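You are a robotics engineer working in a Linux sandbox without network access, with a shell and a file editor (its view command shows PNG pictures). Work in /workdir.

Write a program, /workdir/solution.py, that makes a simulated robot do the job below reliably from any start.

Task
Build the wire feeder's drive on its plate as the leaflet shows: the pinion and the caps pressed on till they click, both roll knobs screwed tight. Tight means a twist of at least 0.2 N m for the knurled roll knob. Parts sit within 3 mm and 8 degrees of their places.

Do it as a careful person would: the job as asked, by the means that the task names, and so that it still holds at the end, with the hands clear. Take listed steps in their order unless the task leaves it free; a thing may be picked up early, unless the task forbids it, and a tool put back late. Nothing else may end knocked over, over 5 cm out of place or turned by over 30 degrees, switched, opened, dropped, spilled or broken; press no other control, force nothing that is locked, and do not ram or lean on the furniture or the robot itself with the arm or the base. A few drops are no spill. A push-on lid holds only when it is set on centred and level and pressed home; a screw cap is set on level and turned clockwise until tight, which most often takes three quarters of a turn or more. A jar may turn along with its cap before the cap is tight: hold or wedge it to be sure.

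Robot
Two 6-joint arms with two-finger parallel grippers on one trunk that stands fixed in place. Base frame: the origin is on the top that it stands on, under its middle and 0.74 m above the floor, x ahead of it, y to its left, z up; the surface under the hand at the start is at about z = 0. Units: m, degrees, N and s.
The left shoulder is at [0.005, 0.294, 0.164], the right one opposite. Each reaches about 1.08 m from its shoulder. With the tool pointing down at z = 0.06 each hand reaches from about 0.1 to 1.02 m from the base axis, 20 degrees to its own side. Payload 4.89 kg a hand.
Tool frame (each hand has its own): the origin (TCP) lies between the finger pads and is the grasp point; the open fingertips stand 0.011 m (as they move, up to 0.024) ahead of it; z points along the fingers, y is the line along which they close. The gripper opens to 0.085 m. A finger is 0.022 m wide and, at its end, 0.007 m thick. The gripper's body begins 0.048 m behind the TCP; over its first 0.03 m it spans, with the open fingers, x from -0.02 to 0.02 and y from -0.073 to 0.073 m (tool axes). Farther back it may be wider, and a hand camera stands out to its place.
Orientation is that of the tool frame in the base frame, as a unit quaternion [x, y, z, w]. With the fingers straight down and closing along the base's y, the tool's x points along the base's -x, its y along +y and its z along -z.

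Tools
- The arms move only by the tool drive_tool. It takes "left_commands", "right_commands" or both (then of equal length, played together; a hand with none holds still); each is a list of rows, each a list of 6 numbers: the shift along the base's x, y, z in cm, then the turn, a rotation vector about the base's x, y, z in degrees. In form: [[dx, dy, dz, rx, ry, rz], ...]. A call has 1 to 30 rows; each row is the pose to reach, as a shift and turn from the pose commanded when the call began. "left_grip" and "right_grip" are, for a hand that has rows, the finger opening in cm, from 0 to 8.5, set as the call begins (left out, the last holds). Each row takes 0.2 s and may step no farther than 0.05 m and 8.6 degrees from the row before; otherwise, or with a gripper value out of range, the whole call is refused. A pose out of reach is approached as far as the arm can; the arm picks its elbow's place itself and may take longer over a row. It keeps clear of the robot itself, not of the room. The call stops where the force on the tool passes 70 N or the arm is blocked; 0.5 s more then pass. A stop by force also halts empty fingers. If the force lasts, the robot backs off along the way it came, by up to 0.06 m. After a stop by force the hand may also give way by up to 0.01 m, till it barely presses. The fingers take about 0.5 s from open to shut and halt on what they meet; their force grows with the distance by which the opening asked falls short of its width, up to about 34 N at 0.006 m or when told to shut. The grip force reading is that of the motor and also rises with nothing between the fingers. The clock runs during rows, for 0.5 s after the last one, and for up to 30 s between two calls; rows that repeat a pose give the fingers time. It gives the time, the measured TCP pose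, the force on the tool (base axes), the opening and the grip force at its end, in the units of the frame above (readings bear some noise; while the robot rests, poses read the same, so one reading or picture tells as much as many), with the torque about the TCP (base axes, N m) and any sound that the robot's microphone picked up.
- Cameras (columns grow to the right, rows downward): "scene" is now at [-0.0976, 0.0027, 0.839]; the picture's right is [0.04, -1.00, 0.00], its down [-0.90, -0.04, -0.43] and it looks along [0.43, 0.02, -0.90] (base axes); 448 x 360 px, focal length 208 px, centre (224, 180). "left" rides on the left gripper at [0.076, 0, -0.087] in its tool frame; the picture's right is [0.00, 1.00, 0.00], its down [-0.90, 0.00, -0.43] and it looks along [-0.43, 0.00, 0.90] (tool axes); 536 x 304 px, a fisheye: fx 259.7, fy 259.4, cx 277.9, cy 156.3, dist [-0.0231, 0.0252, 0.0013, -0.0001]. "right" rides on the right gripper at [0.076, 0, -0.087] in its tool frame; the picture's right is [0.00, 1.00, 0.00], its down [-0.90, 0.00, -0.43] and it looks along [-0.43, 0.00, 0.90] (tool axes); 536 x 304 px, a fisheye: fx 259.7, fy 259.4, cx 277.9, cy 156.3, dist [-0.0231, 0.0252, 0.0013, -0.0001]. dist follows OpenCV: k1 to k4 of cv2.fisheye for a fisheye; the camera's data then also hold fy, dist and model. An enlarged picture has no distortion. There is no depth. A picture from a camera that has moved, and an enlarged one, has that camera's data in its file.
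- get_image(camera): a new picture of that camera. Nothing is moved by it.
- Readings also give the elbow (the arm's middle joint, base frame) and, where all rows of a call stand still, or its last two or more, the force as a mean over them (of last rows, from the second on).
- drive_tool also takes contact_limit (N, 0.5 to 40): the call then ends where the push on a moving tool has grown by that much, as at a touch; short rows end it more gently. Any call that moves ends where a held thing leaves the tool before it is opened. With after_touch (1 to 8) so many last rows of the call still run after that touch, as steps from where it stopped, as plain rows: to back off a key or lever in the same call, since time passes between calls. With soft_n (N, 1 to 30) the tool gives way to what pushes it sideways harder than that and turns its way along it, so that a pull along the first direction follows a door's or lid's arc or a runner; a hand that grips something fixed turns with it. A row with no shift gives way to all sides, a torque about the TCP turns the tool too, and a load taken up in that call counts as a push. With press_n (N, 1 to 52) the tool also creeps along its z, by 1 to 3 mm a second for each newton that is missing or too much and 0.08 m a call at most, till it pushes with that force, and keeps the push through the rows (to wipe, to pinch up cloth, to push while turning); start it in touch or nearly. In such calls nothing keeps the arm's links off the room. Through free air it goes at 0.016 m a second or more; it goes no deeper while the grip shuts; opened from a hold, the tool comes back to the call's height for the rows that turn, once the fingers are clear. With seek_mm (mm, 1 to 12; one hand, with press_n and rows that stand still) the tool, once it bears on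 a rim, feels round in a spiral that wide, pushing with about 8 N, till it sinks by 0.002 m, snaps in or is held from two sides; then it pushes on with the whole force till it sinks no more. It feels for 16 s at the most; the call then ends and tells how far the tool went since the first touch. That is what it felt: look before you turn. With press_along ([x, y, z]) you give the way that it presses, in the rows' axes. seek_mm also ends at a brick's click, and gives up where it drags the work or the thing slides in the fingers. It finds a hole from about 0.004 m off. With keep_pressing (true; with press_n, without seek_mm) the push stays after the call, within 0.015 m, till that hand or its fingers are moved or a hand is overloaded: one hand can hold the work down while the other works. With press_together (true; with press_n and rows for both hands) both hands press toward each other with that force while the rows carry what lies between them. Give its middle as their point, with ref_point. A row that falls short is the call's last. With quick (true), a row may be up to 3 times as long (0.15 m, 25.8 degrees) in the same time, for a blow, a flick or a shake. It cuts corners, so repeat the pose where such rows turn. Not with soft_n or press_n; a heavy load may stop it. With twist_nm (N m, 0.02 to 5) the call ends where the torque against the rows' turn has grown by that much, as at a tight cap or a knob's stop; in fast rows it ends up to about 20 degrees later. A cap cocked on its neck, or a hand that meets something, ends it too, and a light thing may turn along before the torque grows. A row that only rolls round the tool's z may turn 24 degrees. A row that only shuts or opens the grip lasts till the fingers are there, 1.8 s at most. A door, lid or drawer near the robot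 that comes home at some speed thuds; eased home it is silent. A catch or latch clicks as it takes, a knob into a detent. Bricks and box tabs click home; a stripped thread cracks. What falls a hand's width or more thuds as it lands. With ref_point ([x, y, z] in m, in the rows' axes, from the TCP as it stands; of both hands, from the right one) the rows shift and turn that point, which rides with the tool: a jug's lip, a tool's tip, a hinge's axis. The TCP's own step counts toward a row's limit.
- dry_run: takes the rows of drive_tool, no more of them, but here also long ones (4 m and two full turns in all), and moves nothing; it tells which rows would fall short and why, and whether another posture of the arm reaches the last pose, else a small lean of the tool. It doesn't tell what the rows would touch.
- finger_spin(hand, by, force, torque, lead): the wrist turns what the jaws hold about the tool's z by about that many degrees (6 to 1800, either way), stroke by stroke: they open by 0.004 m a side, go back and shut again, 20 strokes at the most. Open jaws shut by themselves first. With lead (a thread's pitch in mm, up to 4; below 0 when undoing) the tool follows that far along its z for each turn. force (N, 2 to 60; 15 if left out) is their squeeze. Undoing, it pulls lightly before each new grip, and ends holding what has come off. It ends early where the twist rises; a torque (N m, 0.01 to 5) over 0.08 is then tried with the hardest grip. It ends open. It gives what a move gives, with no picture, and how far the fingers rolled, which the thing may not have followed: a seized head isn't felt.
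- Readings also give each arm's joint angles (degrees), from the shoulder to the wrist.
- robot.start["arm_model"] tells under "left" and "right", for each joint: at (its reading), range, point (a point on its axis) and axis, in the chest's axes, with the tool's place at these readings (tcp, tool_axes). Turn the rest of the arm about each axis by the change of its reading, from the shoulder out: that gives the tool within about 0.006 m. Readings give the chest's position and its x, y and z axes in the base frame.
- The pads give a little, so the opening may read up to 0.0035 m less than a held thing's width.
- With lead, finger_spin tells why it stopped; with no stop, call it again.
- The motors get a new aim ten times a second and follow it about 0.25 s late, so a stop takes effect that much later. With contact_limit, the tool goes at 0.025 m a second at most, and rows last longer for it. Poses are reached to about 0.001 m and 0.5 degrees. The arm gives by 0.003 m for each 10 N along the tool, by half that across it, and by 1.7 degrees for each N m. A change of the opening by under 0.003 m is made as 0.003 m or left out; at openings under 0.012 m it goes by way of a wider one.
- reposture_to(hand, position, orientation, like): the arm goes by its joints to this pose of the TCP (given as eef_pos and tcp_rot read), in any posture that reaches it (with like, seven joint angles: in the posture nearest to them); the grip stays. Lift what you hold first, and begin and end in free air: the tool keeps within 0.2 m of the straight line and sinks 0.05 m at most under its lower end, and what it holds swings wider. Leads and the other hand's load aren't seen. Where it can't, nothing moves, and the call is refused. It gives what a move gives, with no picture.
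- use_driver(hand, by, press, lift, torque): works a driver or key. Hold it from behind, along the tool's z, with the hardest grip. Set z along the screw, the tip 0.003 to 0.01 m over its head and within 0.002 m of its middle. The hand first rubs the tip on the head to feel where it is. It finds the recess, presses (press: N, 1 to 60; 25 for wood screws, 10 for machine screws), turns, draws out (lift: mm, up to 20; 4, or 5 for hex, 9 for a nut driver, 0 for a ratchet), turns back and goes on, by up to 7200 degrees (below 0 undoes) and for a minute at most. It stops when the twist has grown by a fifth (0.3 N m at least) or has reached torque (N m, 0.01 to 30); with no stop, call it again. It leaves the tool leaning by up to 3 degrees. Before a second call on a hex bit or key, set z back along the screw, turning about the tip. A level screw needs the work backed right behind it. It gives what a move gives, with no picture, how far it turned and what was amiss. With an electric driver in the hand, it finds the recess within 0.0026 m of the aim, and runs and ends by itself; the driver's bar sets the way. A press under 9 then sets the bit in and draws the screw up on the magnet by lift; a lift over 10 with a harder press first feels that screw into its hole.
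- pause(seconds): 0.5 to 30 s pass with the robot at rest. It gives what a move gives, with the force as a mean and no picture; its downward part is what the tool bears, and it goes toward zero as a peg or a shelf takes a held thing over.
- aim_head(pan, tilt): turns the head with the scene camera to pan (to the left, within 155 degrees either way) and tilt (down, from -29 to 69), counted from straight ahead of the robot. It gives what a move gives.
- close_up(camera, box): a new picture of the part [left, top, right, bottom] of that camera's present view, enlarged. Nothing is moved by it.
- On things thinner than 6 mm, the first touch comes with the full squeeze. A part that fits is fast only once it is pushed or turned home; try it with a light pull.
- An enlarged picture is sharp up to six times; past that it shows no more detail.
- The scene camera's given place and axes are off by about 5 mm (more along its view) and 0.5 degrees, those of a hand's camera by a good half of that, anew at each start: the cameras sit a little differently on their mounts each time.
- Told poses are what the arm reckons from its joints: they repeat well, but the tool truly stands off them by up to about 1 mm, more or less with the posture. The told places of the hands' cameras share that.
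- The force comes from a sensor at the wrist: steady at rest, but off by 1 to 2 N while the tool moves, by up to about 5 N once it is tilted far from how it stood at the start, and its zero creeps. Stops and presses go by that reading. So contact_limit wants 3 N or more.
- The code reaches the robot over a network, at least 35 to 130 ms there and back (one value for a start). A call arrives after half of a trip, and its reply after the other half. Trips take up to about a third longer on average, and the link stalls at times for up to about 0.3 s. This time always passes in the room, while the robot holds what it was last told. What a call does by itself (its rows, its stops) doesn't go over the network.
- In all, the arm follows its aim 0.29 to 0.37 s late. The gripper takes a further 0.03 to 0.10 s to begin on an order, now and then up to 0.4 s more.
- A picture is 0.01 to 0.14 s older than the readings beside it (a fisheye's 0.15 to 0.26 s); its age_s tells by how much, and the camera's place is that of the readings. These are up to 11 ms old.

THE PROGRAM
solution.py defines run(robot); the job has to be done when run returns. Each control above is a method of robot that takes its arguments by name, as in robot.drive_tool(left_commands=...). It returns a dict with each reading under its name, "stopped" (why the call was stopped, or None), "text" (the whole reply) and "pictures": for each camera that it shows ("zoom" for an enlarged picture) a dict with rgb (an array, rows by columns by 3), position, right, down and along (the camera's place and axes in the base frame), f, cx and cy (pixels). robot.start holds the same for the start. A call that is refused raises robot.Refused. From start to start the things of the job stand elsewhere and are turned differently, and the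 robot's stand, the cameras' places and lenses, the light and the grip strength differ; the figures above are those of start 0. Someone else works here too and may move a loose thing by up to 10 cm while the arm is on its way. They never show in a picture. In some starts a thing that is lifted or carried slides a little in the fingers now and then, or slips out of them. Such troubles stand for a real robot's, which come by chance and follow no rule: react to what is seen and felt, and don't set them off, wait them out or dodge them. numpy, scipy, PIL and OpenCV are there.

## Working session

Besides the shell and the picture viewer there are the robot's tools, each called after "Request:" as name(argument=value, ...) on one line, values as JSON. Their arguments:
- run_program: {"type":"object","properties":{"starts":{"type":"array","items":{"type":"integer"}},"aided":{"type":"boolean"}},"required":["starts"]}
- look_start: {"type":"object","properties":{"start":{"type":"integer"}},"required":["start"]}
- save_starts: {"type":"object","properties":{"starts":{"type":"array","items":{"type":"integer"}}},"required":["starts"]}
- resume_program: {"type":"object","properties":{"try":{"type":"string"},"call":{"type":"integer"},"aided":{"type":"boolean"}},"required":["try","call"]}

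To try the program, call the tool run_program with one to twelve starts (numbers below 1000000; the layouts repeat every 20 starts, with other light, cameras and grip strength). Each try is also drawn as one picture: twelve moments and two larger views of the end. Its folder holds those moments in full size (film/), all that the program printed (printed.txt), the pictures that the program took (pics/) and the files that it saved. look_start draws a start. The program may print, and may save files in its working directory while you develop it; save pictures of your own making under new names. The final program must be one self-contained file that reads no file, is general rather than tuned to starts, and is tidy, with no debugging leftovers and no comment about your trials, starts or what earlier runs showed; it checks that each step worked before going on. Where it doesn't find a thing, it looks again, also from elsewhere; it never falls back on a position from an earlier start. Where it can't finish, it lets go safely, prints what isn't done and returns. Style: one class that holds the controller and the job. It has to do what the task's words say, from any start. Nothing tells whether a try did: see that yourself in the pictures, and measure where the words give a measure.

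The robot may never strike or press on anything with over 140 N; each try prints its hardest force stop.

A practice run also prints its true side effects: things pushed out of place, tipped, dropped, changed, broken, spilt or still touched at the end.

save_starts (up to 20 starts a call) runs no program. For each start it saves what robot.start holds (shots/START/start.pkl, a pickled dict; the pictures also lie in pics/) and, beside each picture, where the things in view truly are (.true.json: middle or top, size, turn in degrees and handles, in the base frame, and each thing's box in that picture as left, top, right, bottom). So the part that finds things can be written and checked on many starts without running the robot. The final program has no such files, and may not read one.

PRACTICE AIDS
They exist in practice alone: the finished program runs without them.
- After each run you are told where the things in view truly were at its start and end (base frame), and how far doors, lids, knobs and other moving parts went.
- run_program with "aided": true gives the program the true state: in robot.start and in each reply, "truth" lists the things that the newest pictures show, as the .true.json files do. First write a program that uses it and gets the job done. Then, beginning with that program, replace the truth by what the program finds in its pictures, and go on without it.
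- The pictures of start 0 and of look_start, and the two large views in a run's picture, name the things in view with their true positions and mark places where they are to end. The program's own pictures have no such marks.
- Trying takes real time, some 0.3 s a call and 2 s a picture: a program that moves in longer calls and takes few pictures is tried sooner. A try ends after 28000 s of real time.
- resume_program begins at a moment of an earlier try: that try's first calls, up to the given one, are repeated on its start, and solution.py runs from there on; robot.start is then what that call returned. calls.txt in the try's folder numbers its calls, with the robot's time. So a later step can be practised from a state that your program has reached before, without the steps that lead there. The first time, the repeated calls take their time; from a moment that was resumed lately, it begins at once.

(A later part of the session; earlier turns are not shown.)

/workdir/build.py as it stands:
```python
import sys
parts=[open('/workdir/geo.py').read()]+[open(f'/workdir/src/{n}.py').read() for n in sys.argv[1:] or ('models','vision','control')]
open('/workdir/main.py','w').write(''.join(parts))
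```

```bash
cd /workdir && python build.py && sed -n 1,420p main.py
```

```text
from contextlib import suppress
from functools import lru_cache
from itertools import product
from types import SimpleNamespace as Record

import cv2
import numpy as np
from scipy.ndimage import maximum_filter1d
from scipy.spatial.distance import cdist
from scipy.spatial.transform import Rotation

MM = 0.001


def pose(position=(0, 0, 0), rotation=None):
    matrix = np.eye(4)
    matrix[:3, 3] = position
    if rotation is not None:
        matrix[:3, :3] = rotation
    return matrix


def turn(axis, degrees):
    return cv2.Rodrigues(np.eye(3)["xyz".index(axis)] * np.radians(degrees))[0]


def flat(x, y, z, yaw=0.0):
    return pose((x, y, z), turn("z", yaw))


def yaw_of(frame):
    return np.degrees(np.arctan2(frame[1, 0], frame[0, 0]))


def moved(frame, points):
    return np.asarray(points, float) @ frame[:3, :3].T + frame[:3, 3]


def inverse(frame):
    return pose(-frame[:3, :3].T @ frame[:3, 3], frame[:3, :3].T)


def spun(frame, yaws, about=(0, 0, 0)):
    """The frame, turned by each yaw round the vertical through one of its points."""
    pivot = moved(frame, about)
    return [flat(*pivot, yaw) @ pose(-pivot) @ frame for yaw in yaws]


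def nudged(frame, step):
    """The frame after a shift (m) and a turn (rad), both in its own axes."""
    return frame @ pose(step[:3], cv2.Rodrigues(step[3:])[0])


def unit(vectors):
    return vectors / (np.linalg.norm(vectors, axis=-1, keepdims=True) + 1e-12)


def loft(*rings):
    """A convex solid through parallel rings of corners (mm), with its faces and edges."""
    rings = np.array(rings, float) * MM
    corners, ahead = rings.reshape(-1, 3), np.roll(rings, -1, 1)
    middle = corners.mean(0)
    sides = unit(np.cross((ahead - rings)[1:], np.diff(rings, axis=0)))
    sides *= np.sign(np.sum(sides * (rings[:-1] - middle), 2, keepdims=True))
    cap = np.broadcast_to(unit(rings[-1].mean(0) - rings[0].mean(0)), rings[:1].shape)
    bands = np.concatenate([-cap, sides, cap])
    edges = np.concatenate([np.stack([rings[:-1], rings[1:], sides, np.roll(sides, 1, 1)], 2),
                            np.stack([rings, ahead, bands[:-1], bands[1:]], 2)]).reshape(-1, 4, 3)
    normals = np.vstack([sides.reshape(-1, 3), -cap[0, 0], cap[0, 0]])
    return [Record(edges=edges, normals=normals, offsets=(corners @ normals.T).max(0), corners=corners,
                   middle=middle, radius=np.linalg.norm(corners - middle, axis=1).max())]


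def ring(centre, radius, axis=2, count=36):
    angles = np.arange(count) * 2 * np.pi / count
    circle = np.stack([np.cos(angles), np.sin(angles), 0 * angles], 1) * radius
    return np.roll(circle, axis + 1, 1) + centre


def post(x, y, *profile):
    """An upright solid of revolution through (height, radius) pairs."""
    return loft(*[ring((x, y, z), radius, count=36 if profile[0][1] > 7 else 20) for z, radius in profile])


def rod(axis, height, *profile):
    """A lying solid of revolution along x or y through (place, radius) pairs."""
    return loft(*[ring(np.eye(3)[axis] * place + (0, 0, height), radius, axis, 20) for place, radius in profile])


def rectangle(x0, x1, y0, y1, z, inset=0.0):
    return [(x0 + inset, y0 + inset, z), (x1 - inset, y0 + inset, z), (x1 - inset, y1 - inset, z),
            (x0 + inset, y1 - inset, z)]


def block(x0, x1, y0, y1, z0, z1):
    return loft(rectangle(x0, x1, y0, y1, z0), rectangle(x0, x1, y0, y1, z1))


def bores(radius, *centres, axis=2):
    """The rims of holes: edges without a solid."""
    rims = [ring(centre, radius, axis, 24) * MM for centre in centres]
    out = np.broadcast_to(np.eye(3)[axis], rims[0].shape)
    return [Record(edges=np.stack([rim, np.roll(rim, -1, 0), out, -out], 1), normals=None) for rim in rims]


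def toothed(foot, top, radius, depth, teeth):
    """A wheel as the wavy outlines of its faces round a core that hides what lies behind it."""
    angles = np.arange(teeth * 6) * np.pi / (3 * teeth)
    reach = (radius + depth / 2 * np.cos(teeth * angles)) * MM
    pieces = post(0, 0, (foot, radius - depth / 2), (top, radius - depth / 2))
    pieces[0].edges = pieces[0].edges[:0]
    for z, sign in ((top, 1.0), (foot, -1.0)):
        rim = np.stack([reach * np.cos(angles), reach * np.sin(angles), 0 * angles + z * MM], 1)
        faces = np.broadcast_to((0, 0, sign), rim.shape), unit(rim * (1, 1, 0))
        pieces.append(Record(edges=np.stack([rim, np.roll(rim, -1, 0), *faces], 1), normals=None))
    return pieces


def shape(pieces, spacing):
    """Solids plus points sampled along all their edges."""
    edges = np.concatenate([piece.edges for piece in pieces])
    span = edges[:, 1] - edges[:, 0]
    lengths = np.linalg.norm(span, axis=1) / (spacing * MM)
    counts = np.maximum(1, np.round(lengths)).astype(int)
    index = np.repeat(np.arange(len(edges)), counts)
    share = np.concatenate([(np.arange(n) + 0.5) / n for n in counts])
    faces = edges[index, 2:]
    return Record(solids=[piece for piece in pieces if piece.normals is not None],
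                  points=edges[index, 0] + span[index] * share[:, None], tangents=unit(span[index]), faces=faces,
                  lengths=(lengths / counts)[index], crease=np.sum(faces[:, 0] * faces[:, 1], 1) < 0.8)


def hidden(points, eye, bodies, margin=-0.25 * MM):
    """Which points are hidden from the eye by the (shape, pose) bodies."""
    result = np.zeros(len(points), bool)
    for body, frame in bodies:
        back = inverse(frame)
        start, end = moved(back, points), moved(back, eye)
        ray = end - start
        length2 = np.sum(ray * ray, 1)
        for solid in body.solids:
            share = np.clip(np.sum((solid.middle - start) * ray, 1) / length2, 0, 1)
            gap = np.linalg.norm(start + ray * share[:, None] - solid.middle, axis=1)
            near = np.flatnonzero((gap < solid.radius + margin) & ~result)
            if len(near):
                room = solid.offsets + margin - start[near] @ solid.normals.T
                rate = ray[near] @ solid.normals.T
                crossing = room / np.where(np.abs(rate) < 1e-12, 1e-12, rate)
                enters = np.where(rate <= -1e-12, crossing, 0).max(1)
                leaves = np.where(rate > -1e-12, crossing, 1).min(1)
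                result[near] = enters < leaves
    return result


def view_of(picture):
    frame = pose(picture["position"], np.array([picture["right"], picture["down"], picture["along"]]).T)
    frame[:3, :3] = Rotation.from_matrix(frame[:3, :3]).as_matrix()
    lens = np.array(picture["dist"]) if picture.get("model") == "fisheye" else None
    return Record(frame=frame, focal=np.array([picture["f"], picture.get("fy", picture["f"])]),
                  centre=np.array([picture["cx"], picture["cy"]]) - 0.5, lens=lens,
                  rgb=np.asarray(picture["rgb"]), robot=[], cache={})


def pixels(view, points, frame=None):
    local = moved(inverse(view.frame if frame is None else frame), points)
    plane = local[..., :2] / np.maximum(local[..., 2:], 1e-3)
    if view.lens is not None:
        radius = np.linalg.norm(plane, axis=-1, keepdims=True) + 1e-12
        angle = np.arctan(radius)
        plane = plane / radius * angle * np.polyval(np.r_[view.lens[::-1], 1], angle ** 2)
    return plane * view.focal + view.centre


def landing(view, places, height):
    """Where the rays through these pixels of an enlarged picture reach that height."""
    plane = (places - view.centre) / view.focal
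    rays = np.concatenate([plane, np.ones_like(plane[..., :1])], -1) @ view.frame[:3, :3].T
    return view.frame[:3, 3] + rays * (height - view.frame[2, 3]) / np.minimum(rays[..., 2:], -1e-3)


def coarser(view, point, size):
    """The view, shrunk till a pixel covers that size (m) at the point."""
    factor = min(1.0, pixel_size(view, point) / size)
    rgb = cv2.resize(view.rgb, None, fx=factor, fy=factor, interpolation=cv2.INTER_AREA)
    return Record(frame=view.frame, focal=view.focal * factor, centre=(view.centre + 0.5) * factor - 0.5, lens=None,
                  rgb=rgb, robot=view.robot, cache={}, source=view)


def silhouette(view, bodies, near=0.02):
    mask = np.zeros(view.rgb.shape[:2], np.uint8)
    for body, frame in bodies:
        for solid in body.solids:
            corners = moved(inverse(view.frame) @ frame, solid.corners)
            ahead, behind = corners[corners[:, 2] > near], corners[corners[:, 2] <= near, None]
            cuts = behind + (ahead - behind) * (near - behind[..., 2:]) / (ahead - behind)[..., 2:]
            if len(ahead):
                places = pixels(view, np.vstack([ahead, cuts.reshape(-1, 3)]), pose())
                cv2.fillConvexPoly(mask, cv2.convexHull(np.round(places * 4).astype(np.int32)), 1, shift=2)
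    return mask > 0


def inside(view, places, border=3):
    height, width = view.rgb.shape[:2]
    return np.all((places > border) & (places < (width - 1 - border, height - 1 - border)), -1)


def sample(image, places):
    places = np.ascontiguousarray(places, np.float32)
    return cv2.remap(image, places, None, cv2.INTER_LINEAR, borderMode=cv2.BORDER_REPLICATE)


def toned(view, blur):
    """The picture, blurred, on a scale on which dark and bright edges count alike."""
    if blur not in view.cache:
        view.cache[blur] = cv2.GaussianBlur(np.log(view.rgb.astype(np.float32) + 25), (0, 0), blur)
    return view.cache[blur]


def contour(view, body, frame, others=()):
    """Indices of the body's edge points that the view should show, evenly spread in the picture."""
    eye = view.frame[:3, 3]
    sight = unit(moved(inverse(frame), eye) - body.points)
    facing = np.einsum("nkj,nj->nk", body.faces, sight) > 0
    index = np.flatnonzero((facing[:, 0] != facing[:, 1]) | (body.crease & facing[:, 0]))
    lengths = body.lengths[index] * np.sqrt(1.001 - np.sum(body.tangents[index] * sight[index], 1) ** 2)
    index = index[np.diff(np.floor(np.cumsum(lengths)), prepend=0) > 0]
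    index = index[inside(view, pixels(view, moved(frame, body.points[index])))]
    index = index[~hidden(moved(frame, body.points[index]), eye, [(body, frame)])]
    return index[~hidden(moved(frame, body.points[index]), eye, [*others, *view.robot], 0.8 * MM)]


def edge_axes(view, body, frame, index):
    """Pixels of edge points, with the edge's direction and normal in the picture."""
    places = pixels(view, moved(frame, body.points[index]))
    along = unit(pixels(view, moved(frame, body.points[index] + body.tangents[index] * 0.1 * MM)) - places)
    return places, along, along[:, ::-1] * (1, -1)


def pixel_size(view, point):
    return np.linalg.norm(point - view.frame[:3, 3]) / view.focal[0]


def find_edges(view, body, frame, reach, others=()):
    """For each visible edge point, the best picture edge within reach (m) across it."""
    index = contour(view, body, frame, others)
    if len(index) < 4:
        return None
    places, along, across = edge_axes(view, body, frame, index)
    size = pixel_size(view, moved(frame, body.points[index].mean(0)))
    half = int(max(3, np.ceil(reach / size)))
    steps, taps = np.arange(-half - 1, half + 2), np.linspace(-1, 1, 5) * max(1.0, 0.7 * MM / size)
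    grid = places[:, None] + across[:, None] * steps[:, None]
    profile = np.mean([sample(toned(view, 1.0), grid + along[:, None] * tap) for tap in taps], 0)
    slope = np.linalg.norm(profile[:, 2:] - profile[:, :-2], axis=2)
    peak = (slope[:, 1:-1] >= slope[:, 2:]) & (slope[:, 1:-1] > slope[:, :-2])
    merit = np.sqrt(slope[:, 1:-1]) * peak * np.exp(-0.5 * (steps[2:-2] / (0.7 * half)) ** 2)
    best, rows = merit.argmax(1) + 1, np.arange(len(index))
    before, top, after = (slope[rows, best + k] for k in (-1, 0, 1))
    offset = steps[best + 1] + np.clip(0.5 * (before - after) / (before - 2 * top + after - 1e-9), -1, 1)
    weight = top ** 2 / (top ** 2 + 0.06 ** 2) * (merit.max(1) > 0)
    return Record(view=view, index=index, points=body.points[index], across=across, weight=weight, size=size,
                  found=places + across * offset[:, None])


def misfit(match, frame, camera=None):
    """How far (m) the model's edges lie from the matched picture edges."""
    places = pixels(match.view, moved(frame, match.points), camera)
    return np.sum((places - match.found) * match.across, 1) * match.size


def solve(residuals, weights, start, spread, noise):
    """Robust least squares that keeps each unknown within about its spread of zero."""
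    values, spread = np.array(start, float), np.asarray(spread, float)
    base = residuals(values)
    slopes = np.stack([(residuals(values + 1e-6 * row) - base) / 1e-6 for row in np.eye(len(values))], 1) * spread
    change = np.zeros(len(values))
    for widen in (4, 3, 2, 1.5, 1, 1, 1, 1):
        error = base + slopes @ change
        gain = weights / (1 + (error / (noise * widen)) ** 2) ** 2 / (4 * noise) ** 2
        normal = slopes.T @ (slopes * gain[:, None]) + np.eye(len(values))
        change -= np.linalg.solve(normal, slopes.T @ (gain * error) + values / spread + change)
    return values + change * spread


def edge_field(view, blur):
    """Per pixel, the edge direction as a doubled angle, of length near 1 where there is a clear edge."""
    if ("field", blur) not in view.cache:
        image = toned(view, blur)
        gx, gy = (cv2.Sobel(image, cv2.CV_32F, *order) * blur / 8 for order in ((1, 0), (0, 1)))
        xx, yy, xy = (gx * gx).sum(2), (gy * gy).sum(2), (gx * gy).sum(2)
        view.cache["field", blur] = np.dstack([xx - yy, 2 * xy]) / (xx + yy + 0.03 ** 2)[..., None]
    return view.cache["field", blur]


def agreement(view, blur, places, across):
    field = sample(edge_field(view, blur), places)
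    return field[..., 0] * (across[:, 0] ** 2 - across[:, 1] ** 2) + field[..., 1] * 2 * across[:, 0] * across[:, 1]


def search(view, body, trials, reach, step, others=(), axes=np.eye(3)[:2]):
    """The pose, among the trial poses shifted along the axes within reach, whose edges agree best with the picture."""
    blur = float(np.clip(round(0.6 * step / pixel_size(view, trials[0][:3, 3])), 1, 8))
    line = np.arange(-round(reach / step), round(reach / step) + 1) * step
    shifts = np.stack(np.meshgrid(*[line] * len(axes)), -1).reshape(-1, len(axes))
    shifts = shifts[np.linalg.norm(shifts, axis=1) <= reach + step / 2]
    best, best_score = trials[0], 0.0
    for trial in trials:
        index = contour(view, body, trial, others)
        if len(index) < 16:
            continue
        index = index[np.linspace(0, len(index) - 1, min(len(index), 300)).astype(int)]
        places, _, across = edge_axes(view, body, trial, index)
        points = moved(trial, body.points[index])
        slopes = np.array([pixels(view, points + axis * MM) - places for axis in axes]) / MM
        scores = agreement(view, blur, places + np.tensordot(shifts, slopes, 1), across).mean(1)
        if scores.max() > best_score:
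            best, best_score = pose(shifts[scores.argmax()] @ axes) @ trial, scores.max()
    return best, best_score


def fit(views, body, frame, spread, reaches, others=(), basis=None):
    """Refines a pose on the pictures' edges; spread (mm, degrees, in the basis) tells how far off it may be."""
    basis = pose(frame[:3, 3]) if basis is None else basis
    relative = inverse(basis) @ frame
    spread, values = np.r_[np.array(spread[:3]) * MM, np.radians(spread[3:])] + 1e-7, np.zeros(6)

    def residuals(step):
        return np.concatenate([misfit(match, nudged(basis, step) @ relative) for match in matches])

    for reach in reaches:
        matches = [find_edges(view, body, nudged(basis, values) @ relative, reach * MM, others) for view in views]
        if not all(matches):
            return frame, 0.0
        weights, size = np.concatenate([match.weight for match in matches]), matches[0].size
        values = solve(residuals, weights, values, spread, max(0.2 * reach * MM, 0.15 * MM, 0.5 * size))
    close = np.abs(residuals(values)) < max(0.45 * MM, 0.8 * size)
    return nudged(basis, values) @ relative, float(np.mean(close * weights))


def distance(points, bodies, least=0.02):
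    """A lower bound, up to least, on the distance from the points to the bodies; below zero where they cut in."""
    for body, frame in bodies:
        local = moved(inverse(frame), points)
        for solid in body.solids:
            near = local[np.linalg.norm(local - solid.middle, axis=1) < solid.radius + least]
            if len(near):
                least = min(least, (near @ solid.normals.T - solid.offsets).max(1).min())
    return least


def pocket(x, y, half_x, half_y):
    wall = [(0, 0), (3.05, 0), (3.05, 5), (1.45, 5), (0, 2.5)]
    pieces = []
    for side in (1, -1):
        pieces += loft(*[[(x + side * (half_x + out), y + end * (half_y + 3.05), z) for out, z in wall]
                         for end in (1, -1)])
        pieces += loft(*[[(x + end * half_x, y + side * (half_y + out), z) for out, z in wall] for end in (1, -1)])
    return pieces


def pin(x, y, foot, top, radius, lead, tip):
    return post(x, y, (foot, radius), (top - lead, radius), (top, tip))


def plate_shape():
    rounding = ((-10, 1.5), (-9.55, 0.45), (-8.5, 0), (-1.5, 0), (-0.45, 0.45), (0, 1.5))
    pieces = loft(*[rectangle(-101.1, 101.1, -80.9, 80.9, z, inset) for z, inset in rounding])
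    pieces += pin(0, MOTOR_Y, 0, 19.9, 4.95, 2.3, 3.5) + pocket(0, WIRE_Y, 14.25, 6.3)
    for side in (1, -1):
        pieces += pin(side * SHAFT[0], SHAFT[1], 0, 24.2, 4.95, 2.5, 4)
        pieces += pin(side * SHAFT[0], SHAFT[1], 24.2, 32.35, 4, 1.75, 2.95)
        pieces += pin(side * PIVOT[0], PIVOT[1], 0, 32.85, 4.95, 2.3, 3.5)
        pieces += pin(side * STOP[0], STOP[1], 0, 11.95, 2.97, 1.6, 1.95)
        pieces += pocket(side * GUIDE_X, WIRE_Y, 11.28, 8.28)
        pieces += pocket(side * TENSIONER[0], TENSIONER[1], 9.3, 12.25)
    return shape(pieces, 2.0)


def disc(radius, foot, top, hole):
    return post(0, 0, (foot, radius), (top, radius)) + bores(hole, (0, 0, top), (0, 0, foot))


def cap(radius, hole):
    return post(0, 0, (0, radius), (11.8, radius), (13.2, 0.6 * radius), (14, 0.15 * radius)) + bores(hole, (0, 0, 0))


def nosed_guide():
    return (block(-10.75, 10.75, -7.8, 7.8, 0, 25.8) + rod(0, 17, (10.75, 4.9), (15, 4.9), (26, 2.2))
            + bores(1.5, (-10.75, 0, 17), axis=0))


def tensioner():
    return (block(-8.8, 8.8, -11.8, 11.8, 0, 23.8) + rod(1, 11.9, (-25, 3.3), (-23, 5), (-11.8, 5))
            + rod(1, 11.9, (11.8, 3.4), (16.8, 3.4)) + rod(1, 11.9, (16.8, 9.7), (17.8, 10.2), (29.3, 10.2), (30.8, 9.1)))


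def lever(side):
    """A pressure arm, with its origin under the roll's axle."""
    pieces = post(0, 0, (0, 11.4), (10, 11.4)) + pin(0, 0, 10, 32.85, 4, 2.3, 2.8)
    for centre, top, hole in ((PIVOT, 23.25, 5.27), (STOP, 19.2, 3.87)):
        end = np.subtract(centre, AXLE) * (side, 1)
        across = unit(end)[::-1] * (7.35, -7.35)
        pieces += post(*end, (0, 9.9), (top, 9.9)) + bores(hole, (*end, top), (*end, 0))
        pieces += loft(*[[(*corner, z) for corner in (across, end + across, end - across, -across)] for z in (0, 8.95)])
    return pieces


def lever_grips(side):
    pivot, stop = (np.subtract(centre, AXLE) * (side, 1) for centre in (PIVOT, STOP))
    return [grip(8, 14, (0, 0, 22)), grip(20, 11.5, (*pivot, 15)), grip(20, 10.5, (*stop, 13))]


def grip(width, tips, centre, closing=None):
    """Where to hold a part (mm): its width there, the fingertips' height, and for flat sides the closing line."""
    return Record(width=width * MM, tips=np.r_[centre[:2], tips] * MM, centre=np.array(centre) * MM, closing=closing)


def attitudes(step, symmetry, steepest):
    """Ways in which a fallen part may lie, about step degrees apart, whatever its yaw."""
    return [turn("y", tilt) @ turn("z", roll) for tilt in np.linspace(0, steepest, round(90 / step) * steepest // 90 + 1)
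```

```bash
cd /workdir && sed -n 420,800p main.py
```

```text
    return [turn("y", tilt) @ turn("z", roll) for tilt in np.linspace(0, steepest, round(90 / step) * steepest // 90 + 1)
            for roll in np.arange(0, symmetry or 1, 90 / max(0.25, round(90 * np.sin(np.radians(tilt)) / step)))]


def kind(name, pieces, palette, spot, grips, symmetry=None, fastening=None, detail=None, teeth=1, two_faced=False):
    """A kind of part.

    palette gives the least share of its colours in a picture, and spot (mm) the middle and radius of the first one.
    symmetry is the turn after which it is the same, None for a round one; detail is its shape with the teeth.
    """
    body = shape(pieces, 1.2)
    corners = np.vstack([solid.corners for solid in body.solids])
    middle = (corners.min(0) + corners.max(0)) / 2
    radius = np.linalg.norm(corners - middle, axis=1).max()
    core = np.vstack([0.6 * solid.corners + 0.4 * solid.middle for solid in body.solids])
    step = min(18, 0.7 / radius)
    return Record(name=name, body=body, looks=[body] + ([shape(detail, 1.2)] if detail else []), teeth=teeth,
                  palette=palette, spot=np.array(spot[:3]) * MM, spot_radius=spot[3] * MM, grips=grips,
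                  symmetry=symmetry, fastening=fastening, corners=corners, core=core, middle=middle, radius=radius,
                  step=step, two_faced=two_faced, attitudes=attitudes(step, symmetry, 90 if two_faced else 180))


def seat(part, x, y, z, entry, yaw=0):
    """A part's place on the plate; entry is how high above it the part first meets its pin or pocket (mm)."""
    where = "" if x == 0 or part.name.split()[0] in ("left", "right", "inlet", "outlet") else "left " if x < 0 else "right "
    return Record(kind=part, name=where + part.name, frame=flat(x * MM, y * MM, z * MM, yaw), entry=entry * MM)


def tip_reach(opening):
    """How far the fingertips stand ahead of the TCP at this opening."""
    return np.sqrt(0.0575 ** 2 - (opening / 2 - 0.0057) ** 2) - 0.033


@lru_cache(None)
def hand_shape(opening_mm):
    """The hand in the tool frame; its hull is a cloud of points that takes in the camera too."""
    half, tip = opening_mm / 2, tip_reach(opening_mm * MM) / MM
    fingers, rest = [], []
    for side in (1, -1):
        for x, inner, outer, low, high in ((11.2, 0, 7.5, 0, 38), (11.2, 7, 13.5, 5.5, 42)):
            fingers += block(-x, x, side * (half + inner), side * (half + outer), tip - high, tip - low)
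        fingers += loft(rectangle(-15, 15, side * (half + 1), side * (half + 15), tip - 38),
                        rectangle(-16, 16, side * (half + 1), side * (half + 32), tip - 45))
        rest += loft(rectangle(-16, 16, side * (half + 1), side * (half + 32), tip - 45),
                     rectangle(-20, 20, side * 5, side * 71, tip - 85))
        rest += block(-20, 20, 0, side * 71, -100, tip - 85)
    rest += loft(*[ring((0, 0, z), 43, count=12) for z in (-200, -100)]) + block(-55, -28, -17, 17, -125, -84)
    hand = shape(fingers + rest, 50)
    hand.hull = np.vstack([shape(fingers, 2.5).points, shape(rest + block(62, 99, -22, 22, -122, -84), 8).points])
    return hand


def upper_arm_shape(side, elbow):
    """An arm from its shoulder to its elbow (mm ahead and up), in a frame that turns with the first joint."""
    pieces = loft(ring((0, -side * 138, 164), 64), ring((elbow[0], -side * 138, elbow[1]), 64))
    for ahead, up in ((0, 164), elbow):
        pieces += loft(ring((ahead, side * 60, up), 68, 1), ring((ahead, -side * 212, up), 68, 1))
    return shape(pieces, 50)


# The plate's frame (mm): origin in the middle of its top, x along the wire, y toward the leaflet.
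PLATE_HEIGHT, ASSEMBLY_HEIGHT, PLATE_HALF = 66 * MM, 108 * MM, np.array([101.1, 80.9]) * MM
MOTOR_Y, WIRE_Y, GUIDE_X = -50.0, -8.37, 79.33
SHAFT, AXLE, PIVOT = (37.67, -28.2), (37.7, 11.4), (17.85, 43.15)
STOP, TENSIONER = (81.3, 25.35), (81.35, 61.1)
PLATE = plate_shape()
PLATE_STAND = shape(block(-97, 97, -77, 77, -66, -10) + block(-115, 115, 46, 66, -66, -59)
                    + block(-115, 115, -66, -46, -66, -59), 20)

# The bench reaches equally far to both sides of the plate, and a wall stands past its left end.
BENCH = np.array([(-0.01, -0.62), (0.72, 0.62)])
TABLE = shape(block(-500, 1000, -900, 900, -50, -1.5), 500)
WALL = shape(block(-500, 1000, 680, 900, 0, 1000), 500)
ARM_FOOT = shape(post(0, 0, (0, 78), (25, 78), (90, 64)) + post(0, 0, (90, 64), (235, 64)), 50)
MAST = shape(post(0, 0, (0, 49), (82, 49)) + block(-110, 64, -30, 30, 82, 122)
             + loft(ring((0, 0, 122), 21), ring((-55, 0, 500), 21)), 20)
LEAFLET = shape(loft(*[[(x, 0.5045 * along + 0.86 * back, 0.8634 * along - 0.5 * back)
                        for x, along in ((-211, 1), (211, 1), (211, 302), (-211, 302))] for back in (0, 3)]), 4)
LEAFLET_STAND = shape(loft(rectangle(-211, 211, 0, 300, 0), rectangle(-211, 211, 152, 300, 261)), 100)

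# Logarithms of red and blue over green, less those of the table top.
HUES = {"table": (0, 0), "pale": (-0.04, 0.11), "black": (-0.04, 0.11), "brass": (0.2, -0.6), "yellow": (0.11, -1.1),
        "copper": (0.45, -0.32), "red": (0.8, 0.05), "green": (-0.5, -0.18), "blue": (-0.5, 0.75)}
LABEL = {colour: index for index, colour in enumerate(HUES)}

GUIDE_GRIPS = [grip(16, 12, (0, 0, 15), 90), grip(37, 10, (7.6, 0, 15), 0)]
HUB = post(0, 0, (10, 10.85), (21.65, 10.85)) + bores(5.3, (0, 0, 21.65), (0, 0, 0))
NECK = post(0, 0, (0, 8.6), (4.5, 8.6)) + bores(4.27, (0, 0, 17.8), (0, 0, 0))
PINION = kind("motor pinion", post(0, 0, (0, 23.2), (10, 23.2)) + HUB, {"brass": 0.08, "pale": 0}, (0, 0, 18, 10),
              [grip(22, 11.5, (0, 0, 17)), grip(47, 2.5, (0, 0, 5))], fastening="press",
              detail=toothed(0, 10, 23.2, 1.8, 36) + HUB, teeth=36)
GEAR = kind("roll gear", disc(19.7, 0, 10, 5.27), {"black": 0.6}, (0, 0, 7, 19), [grip(39, 2.5, (0, 0, 5))],
            detail=toothed(0, 10, 19.7, 1.8, 30) + bores(5.27, (0, 0, 10), (0, 0, 0)), teeth=30, two_faced=True)
INLET = kind("inlet guide", nosed_guide(), {"pale": 0.6}, (2, 0, 14, 11), GUIDE_GRIPS, 360)
CENTRE = kind("centre guide", block(-13.6, 13.6, -5.8, 5.8, 0, 26.7) + bores(1.5, (-13.6, 0, 17), (13.6, 0, 17), axis=0),
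              {"brass": 0.4}, (0, 0, 13, 10), [grip(12, 13, (0, 0, 15), 90), grip(28, 13, (0, 0, 15), 0)], 180)
QUARTER_TURNS = [pose(CENTRE.middle, turn("y", angle)) @ pose(-CENTRE.middle) for angle in (0, 90, 180, 270)]
OUTLET = kind("outlet guide", nosed_guide(), {"copper": 0.5}, (2, 0, 14, 11), GUIDE_GRIPS, 360)
LEFT_ARM = kind("left pressure arm", lever(-1), {"green": 0.5}, (-7, 14, 8, 24), lever_grips(-1), 360)
RIGHT_ARM = kind("right pressure arm", lever(1), {"green": 0.5}, (7, 14, 8, 24), lever_grips(1), 360)
SPRING = kind("spring tensioner", tensioner(), {"red": 0.12, "black": 0.2}, (0, 24, 12, 8),
              [grip(18, 9, (0, 0, 12), 0), grip(56, 6, (0, 3, 12), 90), grip(21, 6, (0, 24, 12), 0)], 360, two_faced=True)
FEED_ROLL = kind("feed roll", disc(19.25, 0.4, 13.55, 5.27), {"pale": 0.6}, (0, 0, 10, 19),
                 [grip(38.5, 4, (0, 0, 7))], two_faced=True)
PRESSURE_ROLL = kind("pressure roll", disc(19, 0.3, 13.55, 4.27), {"brass": 0.25}, (0, 0, 8, 19),
                     [grip(38, 5.5, (0, 0, 7))], two_faced=True)
KNOB = kind("roll knob", post(0, 0, (4.5, 13.1), (17.8, 13.1)) + NECK, {"black": 0.6}, (0, 0, 12, 13),
            [grip(27, 6.5, (0, 0, 11))], fastening="screw", detail=toothed(4.5, 17.8, 13.05, 1.2, 12) + NECK, teeth=12)
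AXLE_CAP = kind("axle cap", cap(9.87, 4.3), {"yellow": 0.2, "brass": 0}, (0, 0, 8, 10), [grip(20, 2.5, (0, 0, 6))],
                fastening="press")
PIVOT_CAP = kind("pivot cap", cap(8.4, 5.2), {"blue": 0.5}, (0, 0, 8, 8), [grip(17, 2.5, (0, 0, 6))], fastening="press")
KINDS = [PINION, GEAR, INLET, CENTRE, OUTLET, LEFT_ARM, RIGHT_ARM, SPRING, FEED_ROLL, PRESSURE_ROLL, KNOB, AXLE_CAP,
         PIVOT_CAP]
POCKETED = [INLET, CENTRE, OUTLET, SPRING]

# The leaflet's steps 2 to 11.
SEATS = [seat(PINION, 0, MOTOR_Y, 0, 20),
         *[seat(GEAR, side * SHAFT[0], SHAFT[1], 0, 32.4) for side in (-1, 1)],
         seat(OUTLET, GUIDE_X, WIRE_Y, 0, 5, 180), seat(CENTRE, 0, WIRE_Y, 0, 5), seat(INLET, -GUIDE_X, WIRE_Y, 0, 5),
         seat(LEFT_ARM, -AXLE[0], AXLE[1], 0, 33), seat(RIGHT_ARM, *AXLE, 0, 33),
         *[seat(SPRING, side * TENSIONER[0], TENSIONER[1], 0, 12) for side in (-1, 1)],
         *[seat(FEED_ROLL, side * SHAFT[0], SHAFT[1], 10, 22.4) for side in (-1, 1)],
         *[seat(PRESSURE_ROLL, side * AXLE[0], AXLE[1], 10, 23) for side in (-1, 1)],
         *[seat(KNOB, side * SHAFT[0], SHAFT[1], 24, 8.4) for side in (-1, 1)],
         *[seat(AXLE_CAP, side * AXLE[0], AXLE[1], 24, 9) for side in (-1, 1)],
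         *[seat(PIVOT_CAP, side * PIVOT[0], PIVOT[1], 24, 9) for side in (-1, 1)]]


def colour_labels(view):
    """For each pixel, the colour of HUES that it is nearest to, against the bare bench round it, lit or in shadow."""
    light = cv2.GaussianBlur(np.log(view.rgb.astype(np.float32) + 8), (0, 0), 0.8)
    light -= np.median(light[view.bench], 0)
    bare = (view.bench & ~grown(sharp_pixels(view), 6)).astype(np.float32)
    around = cv2.GaussianBlur(light * bare[..., None], (0, 0), 18) / (cv2.GaussianBlur(bare, (0, 0), 18) + 0.03)[..., None]
    light -= around - around.mean(2, keepdims=True) / 2
    hue = light[..., (0, 2)] - light[..., 1:2]
    labels = np.linalg.norm(hue[..., None, :] - list(HUES.values()), axis=-1).argmin(-1)
    labels[(labels <= LABEL["pale"]) & (light.mean(2) < np.where(labels == LABEL["pale"], -0.45, -0.9))] = LABEL["black"]
    return labels


def likeness(labels, colour):
    """How far each label counts as this colour: white and steel take on the hue of the bench that lights them."""
    return (labels == LABEL[colour]) + 0.4 * (colour == "pale") * (labels == LABEL["table"])


def grown(mask, by):
    return cv2.dilate(mask.astype(np.uint8), None, iterations=int(by)) > 0


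def on_mask(view, mask, points):
    places = pixels(view, points)
    within = inside(view, places)
    columns, rows = np.round(places * within[:, None]).astype(int).T
    return within & mask[rows, columns]


def shown(view, free, part_kind, frame):
    """The share of a part that falls on the free pixels of a view."""
    return on_mask(view, free, moved(frame, part_kind.body.points)).mean()


def colour_support(view, free, part_kind, frame):
    """From 0 to 1, how well the colours in and round the part's outline suit its kind."""
    mask = silhouette(view, [(part_kind.body, frame)])
    inner, outer = ~grown(~mask, 1) & free, grown(mask, 5) & ~grown(mask, 2) & free
    if min(inner.sum(), outer.sum()) < 10 or shown(view, free, part_kind, frame) < 0.75:
        return 0.0
    labels, own = view.labels[inner], [LABEL[colour] for colour in part_kind.palette]
    foreign = np.mean((labels >= LABEL["brass"]) & ~np.isin(labels, own))
    spill = view.labels[outer] == own[0]
    if own[0] < LABEL["brass"]:
        spill = 0.6 * spill * (np.abs(toned(view, 1.0)[outer, 1] - np.median(toned(view, 1.0)[inner, 1])) < 0.15)
    enough = min(1, *((likeness(labels, colour).mean() + 0.01) / (least + 0.01) for colour, least in part_kind.palette.items()))
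    return enough ** 1.5 * (1 - spill.mean()) * np.clip(1.4 - 2 * foreign, 0, 1)


def peaks(mask, radius):
    """The pixels round which a patch of about that radius (pixels) has much of the mask."""
    density = cv2.GaussianBlur(mask.astype(np.float32), (0, 0), 0.6 * radius)
    rows, columns = np.nonzero((density == cv2.dilate(density, None, iterations=int(radius))) & (density > 0.14))
    return np.stack([columns, rows], 1)[np.argsort(-density[rows, columns])]


def over_plate(plate, points, margin):
    return np.all(np.abs(moved(inverse(plate), points)[..., :2]) < PLATE_HALF + margin, -1)


def middle_of(part):
    return moved(part.frame, part.kind.middle)


def close_to(part, point, within):
    return np.linalg.norm(middle_of(part) - point) < within


def standing(part):
    """Whether a part stands on the bench the right way up."""
    return part.frame[2, 2] > np.cos(np.radians(9)) and abs(part.frame[2, 3]) < 0.004


def clash(part, other):
    gap = np.linalg.norm(middle_of(part) - middle_of(other))
    if gap > part.kind.radius + other.kind.radius:
        return False
    return (gap < (0.024 if part.kind is other.kind else 0.012)
            or distance(moved(part.frame, part.kind.body.points), [(other.kind.body, other.frame)]) < -2.5 * MM)


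def distinct(parts, eye=None):
    """The parts, without those that stand where an earlier one does or, seen from the eye, in line with it."""
    def in_line(part, other):
        return eye is not None and np.linalg.norm(np.cross(middle_of(other) - eye, unit(middle_of(part) - eye))) < 0.012

    kept = []
    for part in parts:
        if not any(in_line(part, other) or clash(part, other) for other in kept):
            kept.append(part)
    return kept


def trials_round(part_kind, frame, body, play):
    """Turns of a part that a fine search has to try: within its play (degrees) either way, or across one tooth."""
    if part_kind.symmetry:
        return spun(frame, np.arange(-(play // 2), play // 2 + 1) * 2, part_kind.middle)
    return [frame @ flat(0, 0, 0, step * 72 / part_kind.teeth) for step in range(1 if body is part_kind.body else 5)]


def snapped(view, part_kind, frame, reach, play, others):
    """The pose near this one at which a part agrees best with the picture's edges, and how well it does."""
    return max((search(view, body, trials_round(part_kind, frame, body, play), reach, 0.0007, others)
                for body in part_kind.looks), key=lambda result: result[1])


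def bench_pixels(view, bench):
    """The pixels of an enlarged picture that look toward the bench, past the robot."""
    ground = landing(view, np.moveaxis(np.indices(view.rgb.shape[:2])[::-1], 0, -1), 0) - bench
    on_bench = np.all((ground[..., :2] > BENCH[0]) & (ground[..., :2] < BENCH[1]), -1)
    return on_bench & ~grown(silhouette(view, view.robot), 1)


def sharp_pixels(view):
    return np.linalg.norm(edge_field(view, 1.0), axis=2) > 0.6


def outline_masks(view, bodies):
    """For each of eight directions, the pixels near which an edge of the bodies runs about that way."""
    masks = np.zeros((8, *view.rgb.shape[:2]), bool)
    for body, frame in bodies:
        if len(index := contour(view, body, frame)):
            places, _, across = edge_axes(view, body, frame, index)
            masks[(direction(across) + [[-1], [0], [1]]) % 8, *np.round(places).astype(int).T[::-1]] = True
    return np.array([grown(mask, 2) for mask in masks])


def direction(across):
    return np.round(np.arctan2(*across.T) * 8 / np.pi).astype(int) % 8


def spot_standing(view, screens):
    """Guesses at the parts that stand on the bench."""
    size = pixel_size(view, landing(view, view.centre, 0))
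    busy = view.bench & grown(sharp_pixels(view), 0.007 / size)
    for part_kind in KINDS:
        halves = np.array_split(np.arange(0, part_kind.symmetry or 1, min(15, 0.36 / part_kind.radius)),
                                4 if part_kind.symmetry else 1)
        for place in peaks(busy * likeness(view.labels, next(iter(part_kind.palette))), part_kind.spot_radius / size)[:8]:
            start = pose(landing(view, place, part_kind.spot[2]) - part_kind.spot)
            rough = [search(view, part_kind.body, spun(start, yaws, part_kind.spot), 0.004 + 0.6 * part_kind.spot_radius,
                            0.002, screens) for yaws in halves]
            for frame, score in rough:
                if score > max(0.15, 0.75 * max(score for _, score in rough)):
                    frame, score = snapped(view, part_kind, frame, 0.002, 6, screens)
                    yield Record(kind=part_kind, frame=frame, score=score * colour_support(view, view.bench, part_kind, frame))


def fallen_score(view, part_kind, frame, screens=()):
    """From 0 to 1, how well a view shows a part with this pose by other edges than those of the assembly."""
    match, eye = find_edges(view, part_kind.body, frame, 2 * MM), view.frame[:3, 3]
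    if match is None:
        return 0.0
    points = moved(frame, match.points)
    columns, rows = np.round(pixels(view, points)).astype(int).T
    fresh = ~view.outlines[direction(match.across), rows, columns] & ~hidden(points, eye, screens, 0.0)
    sharp = match.weight * (np.abs(misfit(match, frame)) < 1.3 * match.size)
    # A disc seen edge on is no more than a strip, and strips are everywhere.
    disc_shaped = part_kind.two_faced and not part_kind.symmetry
    telling = min(1.0, 0.55 + abs(frame[:3, 2] @ unit(eye - frame[:3, 3]))) if disc_shaped else 1.0
    return telling * colour_support(view, view.in_sight, part_kind, frame) * (sharp @ fresh) / max(fresh.sum(), len(fresh) / 2)


def refined(views, part_kind, frame):
    """A rough pose, free to tilt, after fitting first the part's plain shape and then its teeth to the views."""
    views = [view.source for view in views]
    for body, reaches in ((part_kind.body, (4, 3, 2)), (part_kind.looks[-1], (1.5, 1.2, 0.8))):
        if body is not part_kind.body:
            frame, _ = search(views[0], body, trials_round(part_kind, frame, body, 0), 0.0014, 0.0007)
        frame, _ = fit(views, body, frame, (3, 3, 3, 8, 8, 8), reaches, (), pose(moved(frame, part_kind.middle)))
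    return frame


def spot_fallen(view, assembly, part_kind):
    """Guesses at parts of one kind that lie in any way, on the bench or on the assembly."""
    size, middle = pixel_size(view, landing(view, view.centre, 0)), part_kind.middle
    own = sum(likeness(view.labels, colour) for colour in part_kind.palette)
    unexplained = own * view.in_sight * grown(sharp_pixels(view) & ~view.outlines.any(0) & grown(own > 0, 1), 0.003 / size)
    places = peaks(unexplained, 0.8 * part_kind.radius / size)
    low, high = landing(view, places, 0.012), landing(view, places, PLATE_HEIGHT + 0.02)
    raised = hidden(low, view.frame[:3, 3], assembly)
    for centre in np.where(raised[:, None], high, low)[~raised | over_plate(assembly[0][1], high, 0.012)][:8]:
        rough = [search(view, part_kind.body,
                        spun(pose(centre, attitude) @ pose(-middle), np.arange(0, 360, part_kind.step), middle),
                        0.004 + min(0.02, 0.75 * part_kind.radius), 0.0025) for attitude in part_kind.attitudes]
        for frame, _ in sorted(rough, key=lambda result: -result[1])[:10]:
            if colour_support(view, view.in_sight, part_kind, frame) > 0.1:
                frame = refined([view], part_kind, frame)
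                yield Record(kind=part_kind, frame=frame, score=fallen_score(view, part_kind, frame))


def cuts_in(part_kind, frame, obstacles):
    return (distance(moved(frame, part_kind.body.points), obstacles) < -2.5 * MM
            or distance(moved(frame, part_kind.core), obstacles) < -0.5 * MM)


def triangulate(views, guess, obstacles):
    """Makes a guess from the first view fit the second one too; it has to rest on the obstacles, not cut into them."""
    part_kind, ray = guess.kind, unit(middle_of(guess) - views[0].frame[:3, 3])
    frame = refined(views, part_kind, search(views[1], part_kind.body, [guess.frame], 0.035, 0.0015, obstacles, ray[None])[0])
    sunk, *ways = (pose((0, 0, lift * MM)) @ frame for lift in (-9, 0, 2, 4))
    ways = [way for way in ways if not cuts_in(part_kind, way, obstacles)]
    if not (ways and cuts_in(part_kind, sunk, obstacles)):
        return Record(kind=part_kind, frame=frame, score=0.0)
    return Record(kind=part_kind, frame=ways[0], score=np.mean([fallen_score(view, part_kind, frame, obstacles) for view in views]))


def bore_contrast(view, frame):
    """How much darker the centre guide's bore is than the place where it would be if the guide were upside down."""
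    end = 13.6 * np.sign(moved(inverse(frame), view.frame[:3, 3])[0])
    places = pixels(view, moved(frame, np.array([ring((end, 0, height), 1, 0, 8) for height in (17, 9.7)]) * MM))
    right, wrong = sample(toned(view, 1.0), places).mean(2).min(1)
    return wrong - right


def locate(view, part_kind, frame, reach, spread, others=(), basis=None, axes=np.eye(3)[:2]):
    """The exact pose of a part that is within reach of this one along the axes, and how well it fits."""
    starts, body, play = [frame], part_kind.looks[-1], 1.5 * spread[5]
    if reach > 2 * MM:
        starts.append(search(coarser(view, frame[:3, 3], 0.7 * MM), part_kind.body,
                             trials_round(part_kind, frame, part_kind.body, play), reach, 1.5 * MM, others, axes)[0])
    starts = [search(view, body, trials_round(part_kind, start, body, play), 2 * MM, 0.5 * MM, others, axes)[0]
              for start in starts]
    return max((fit([view], body, start, spread, (1.2, 0.8, 0.6), others, basis) for start in starts),
               key=lambda result: result[1])


def find_plate(view, reach):
    trials = spun(flat(0.33, 0, PLATE_HEIGHT, -90), np.arange(-36, 37, 3))
    frame, _ = search(view, PLATE, trials, reach, 2 * pixel_size(view, trials[0][:3, 3]))
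    frame, _ = search(view, PLATE, spun(frame, np.arange(-3, 3.1)), 0.008, 0.001)
    return fit([view], PLATE, frame, (5, 5, 0, 0, 0, 2), (3, 2, 2))


def fit_plate(view, frame):
    """The plate in a near view from a camera that may sit well off its given place, most of all along its view."""
    for depth, yaw, reach, step in ((0.004, 2, 0.02, 0.002), (0.0012, 0.7, 0.003, 0.0008)):
        trials = [pose(view.frame[:3, 2] * depth * n) @ trial for n in range(-4, 5) for trial in spun(frame, (-yaw, 0, yaw))]
        frame, _ = search(view, PLATE, trials, reach, step)
    return fit([view], PLATE, frame, (5, 5, 5, 1, 1, 2), (2, 1.5, 1.2, 0.8))


def find_leaflet(view, plate):
    """The leaflet stands behind the plate and faces the same way, more or less."""
    trials = [trial for x in np.arange(-0.24, 0.25, 0.08)
              for trial in spun(plate @ flat(x, 0.19, -PLATE_HEIGHT), np.arange(-24, 25, 2))]
    frame, _ = search(view, LEAFLET, trials, 0.08, 0.004, [(PLATE_STAND, plate)])
    return search(view, LEAFLET, spun(frame, np.arange(-2, 2.1, 0.5)), 0.012, 0.001, [(PLATE_STAND, plate)])[0]


SIDE = {"left": 1, "right": -1}
OTHER = {"left": "right", "right": "left"}
OPEN = 0.085
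```

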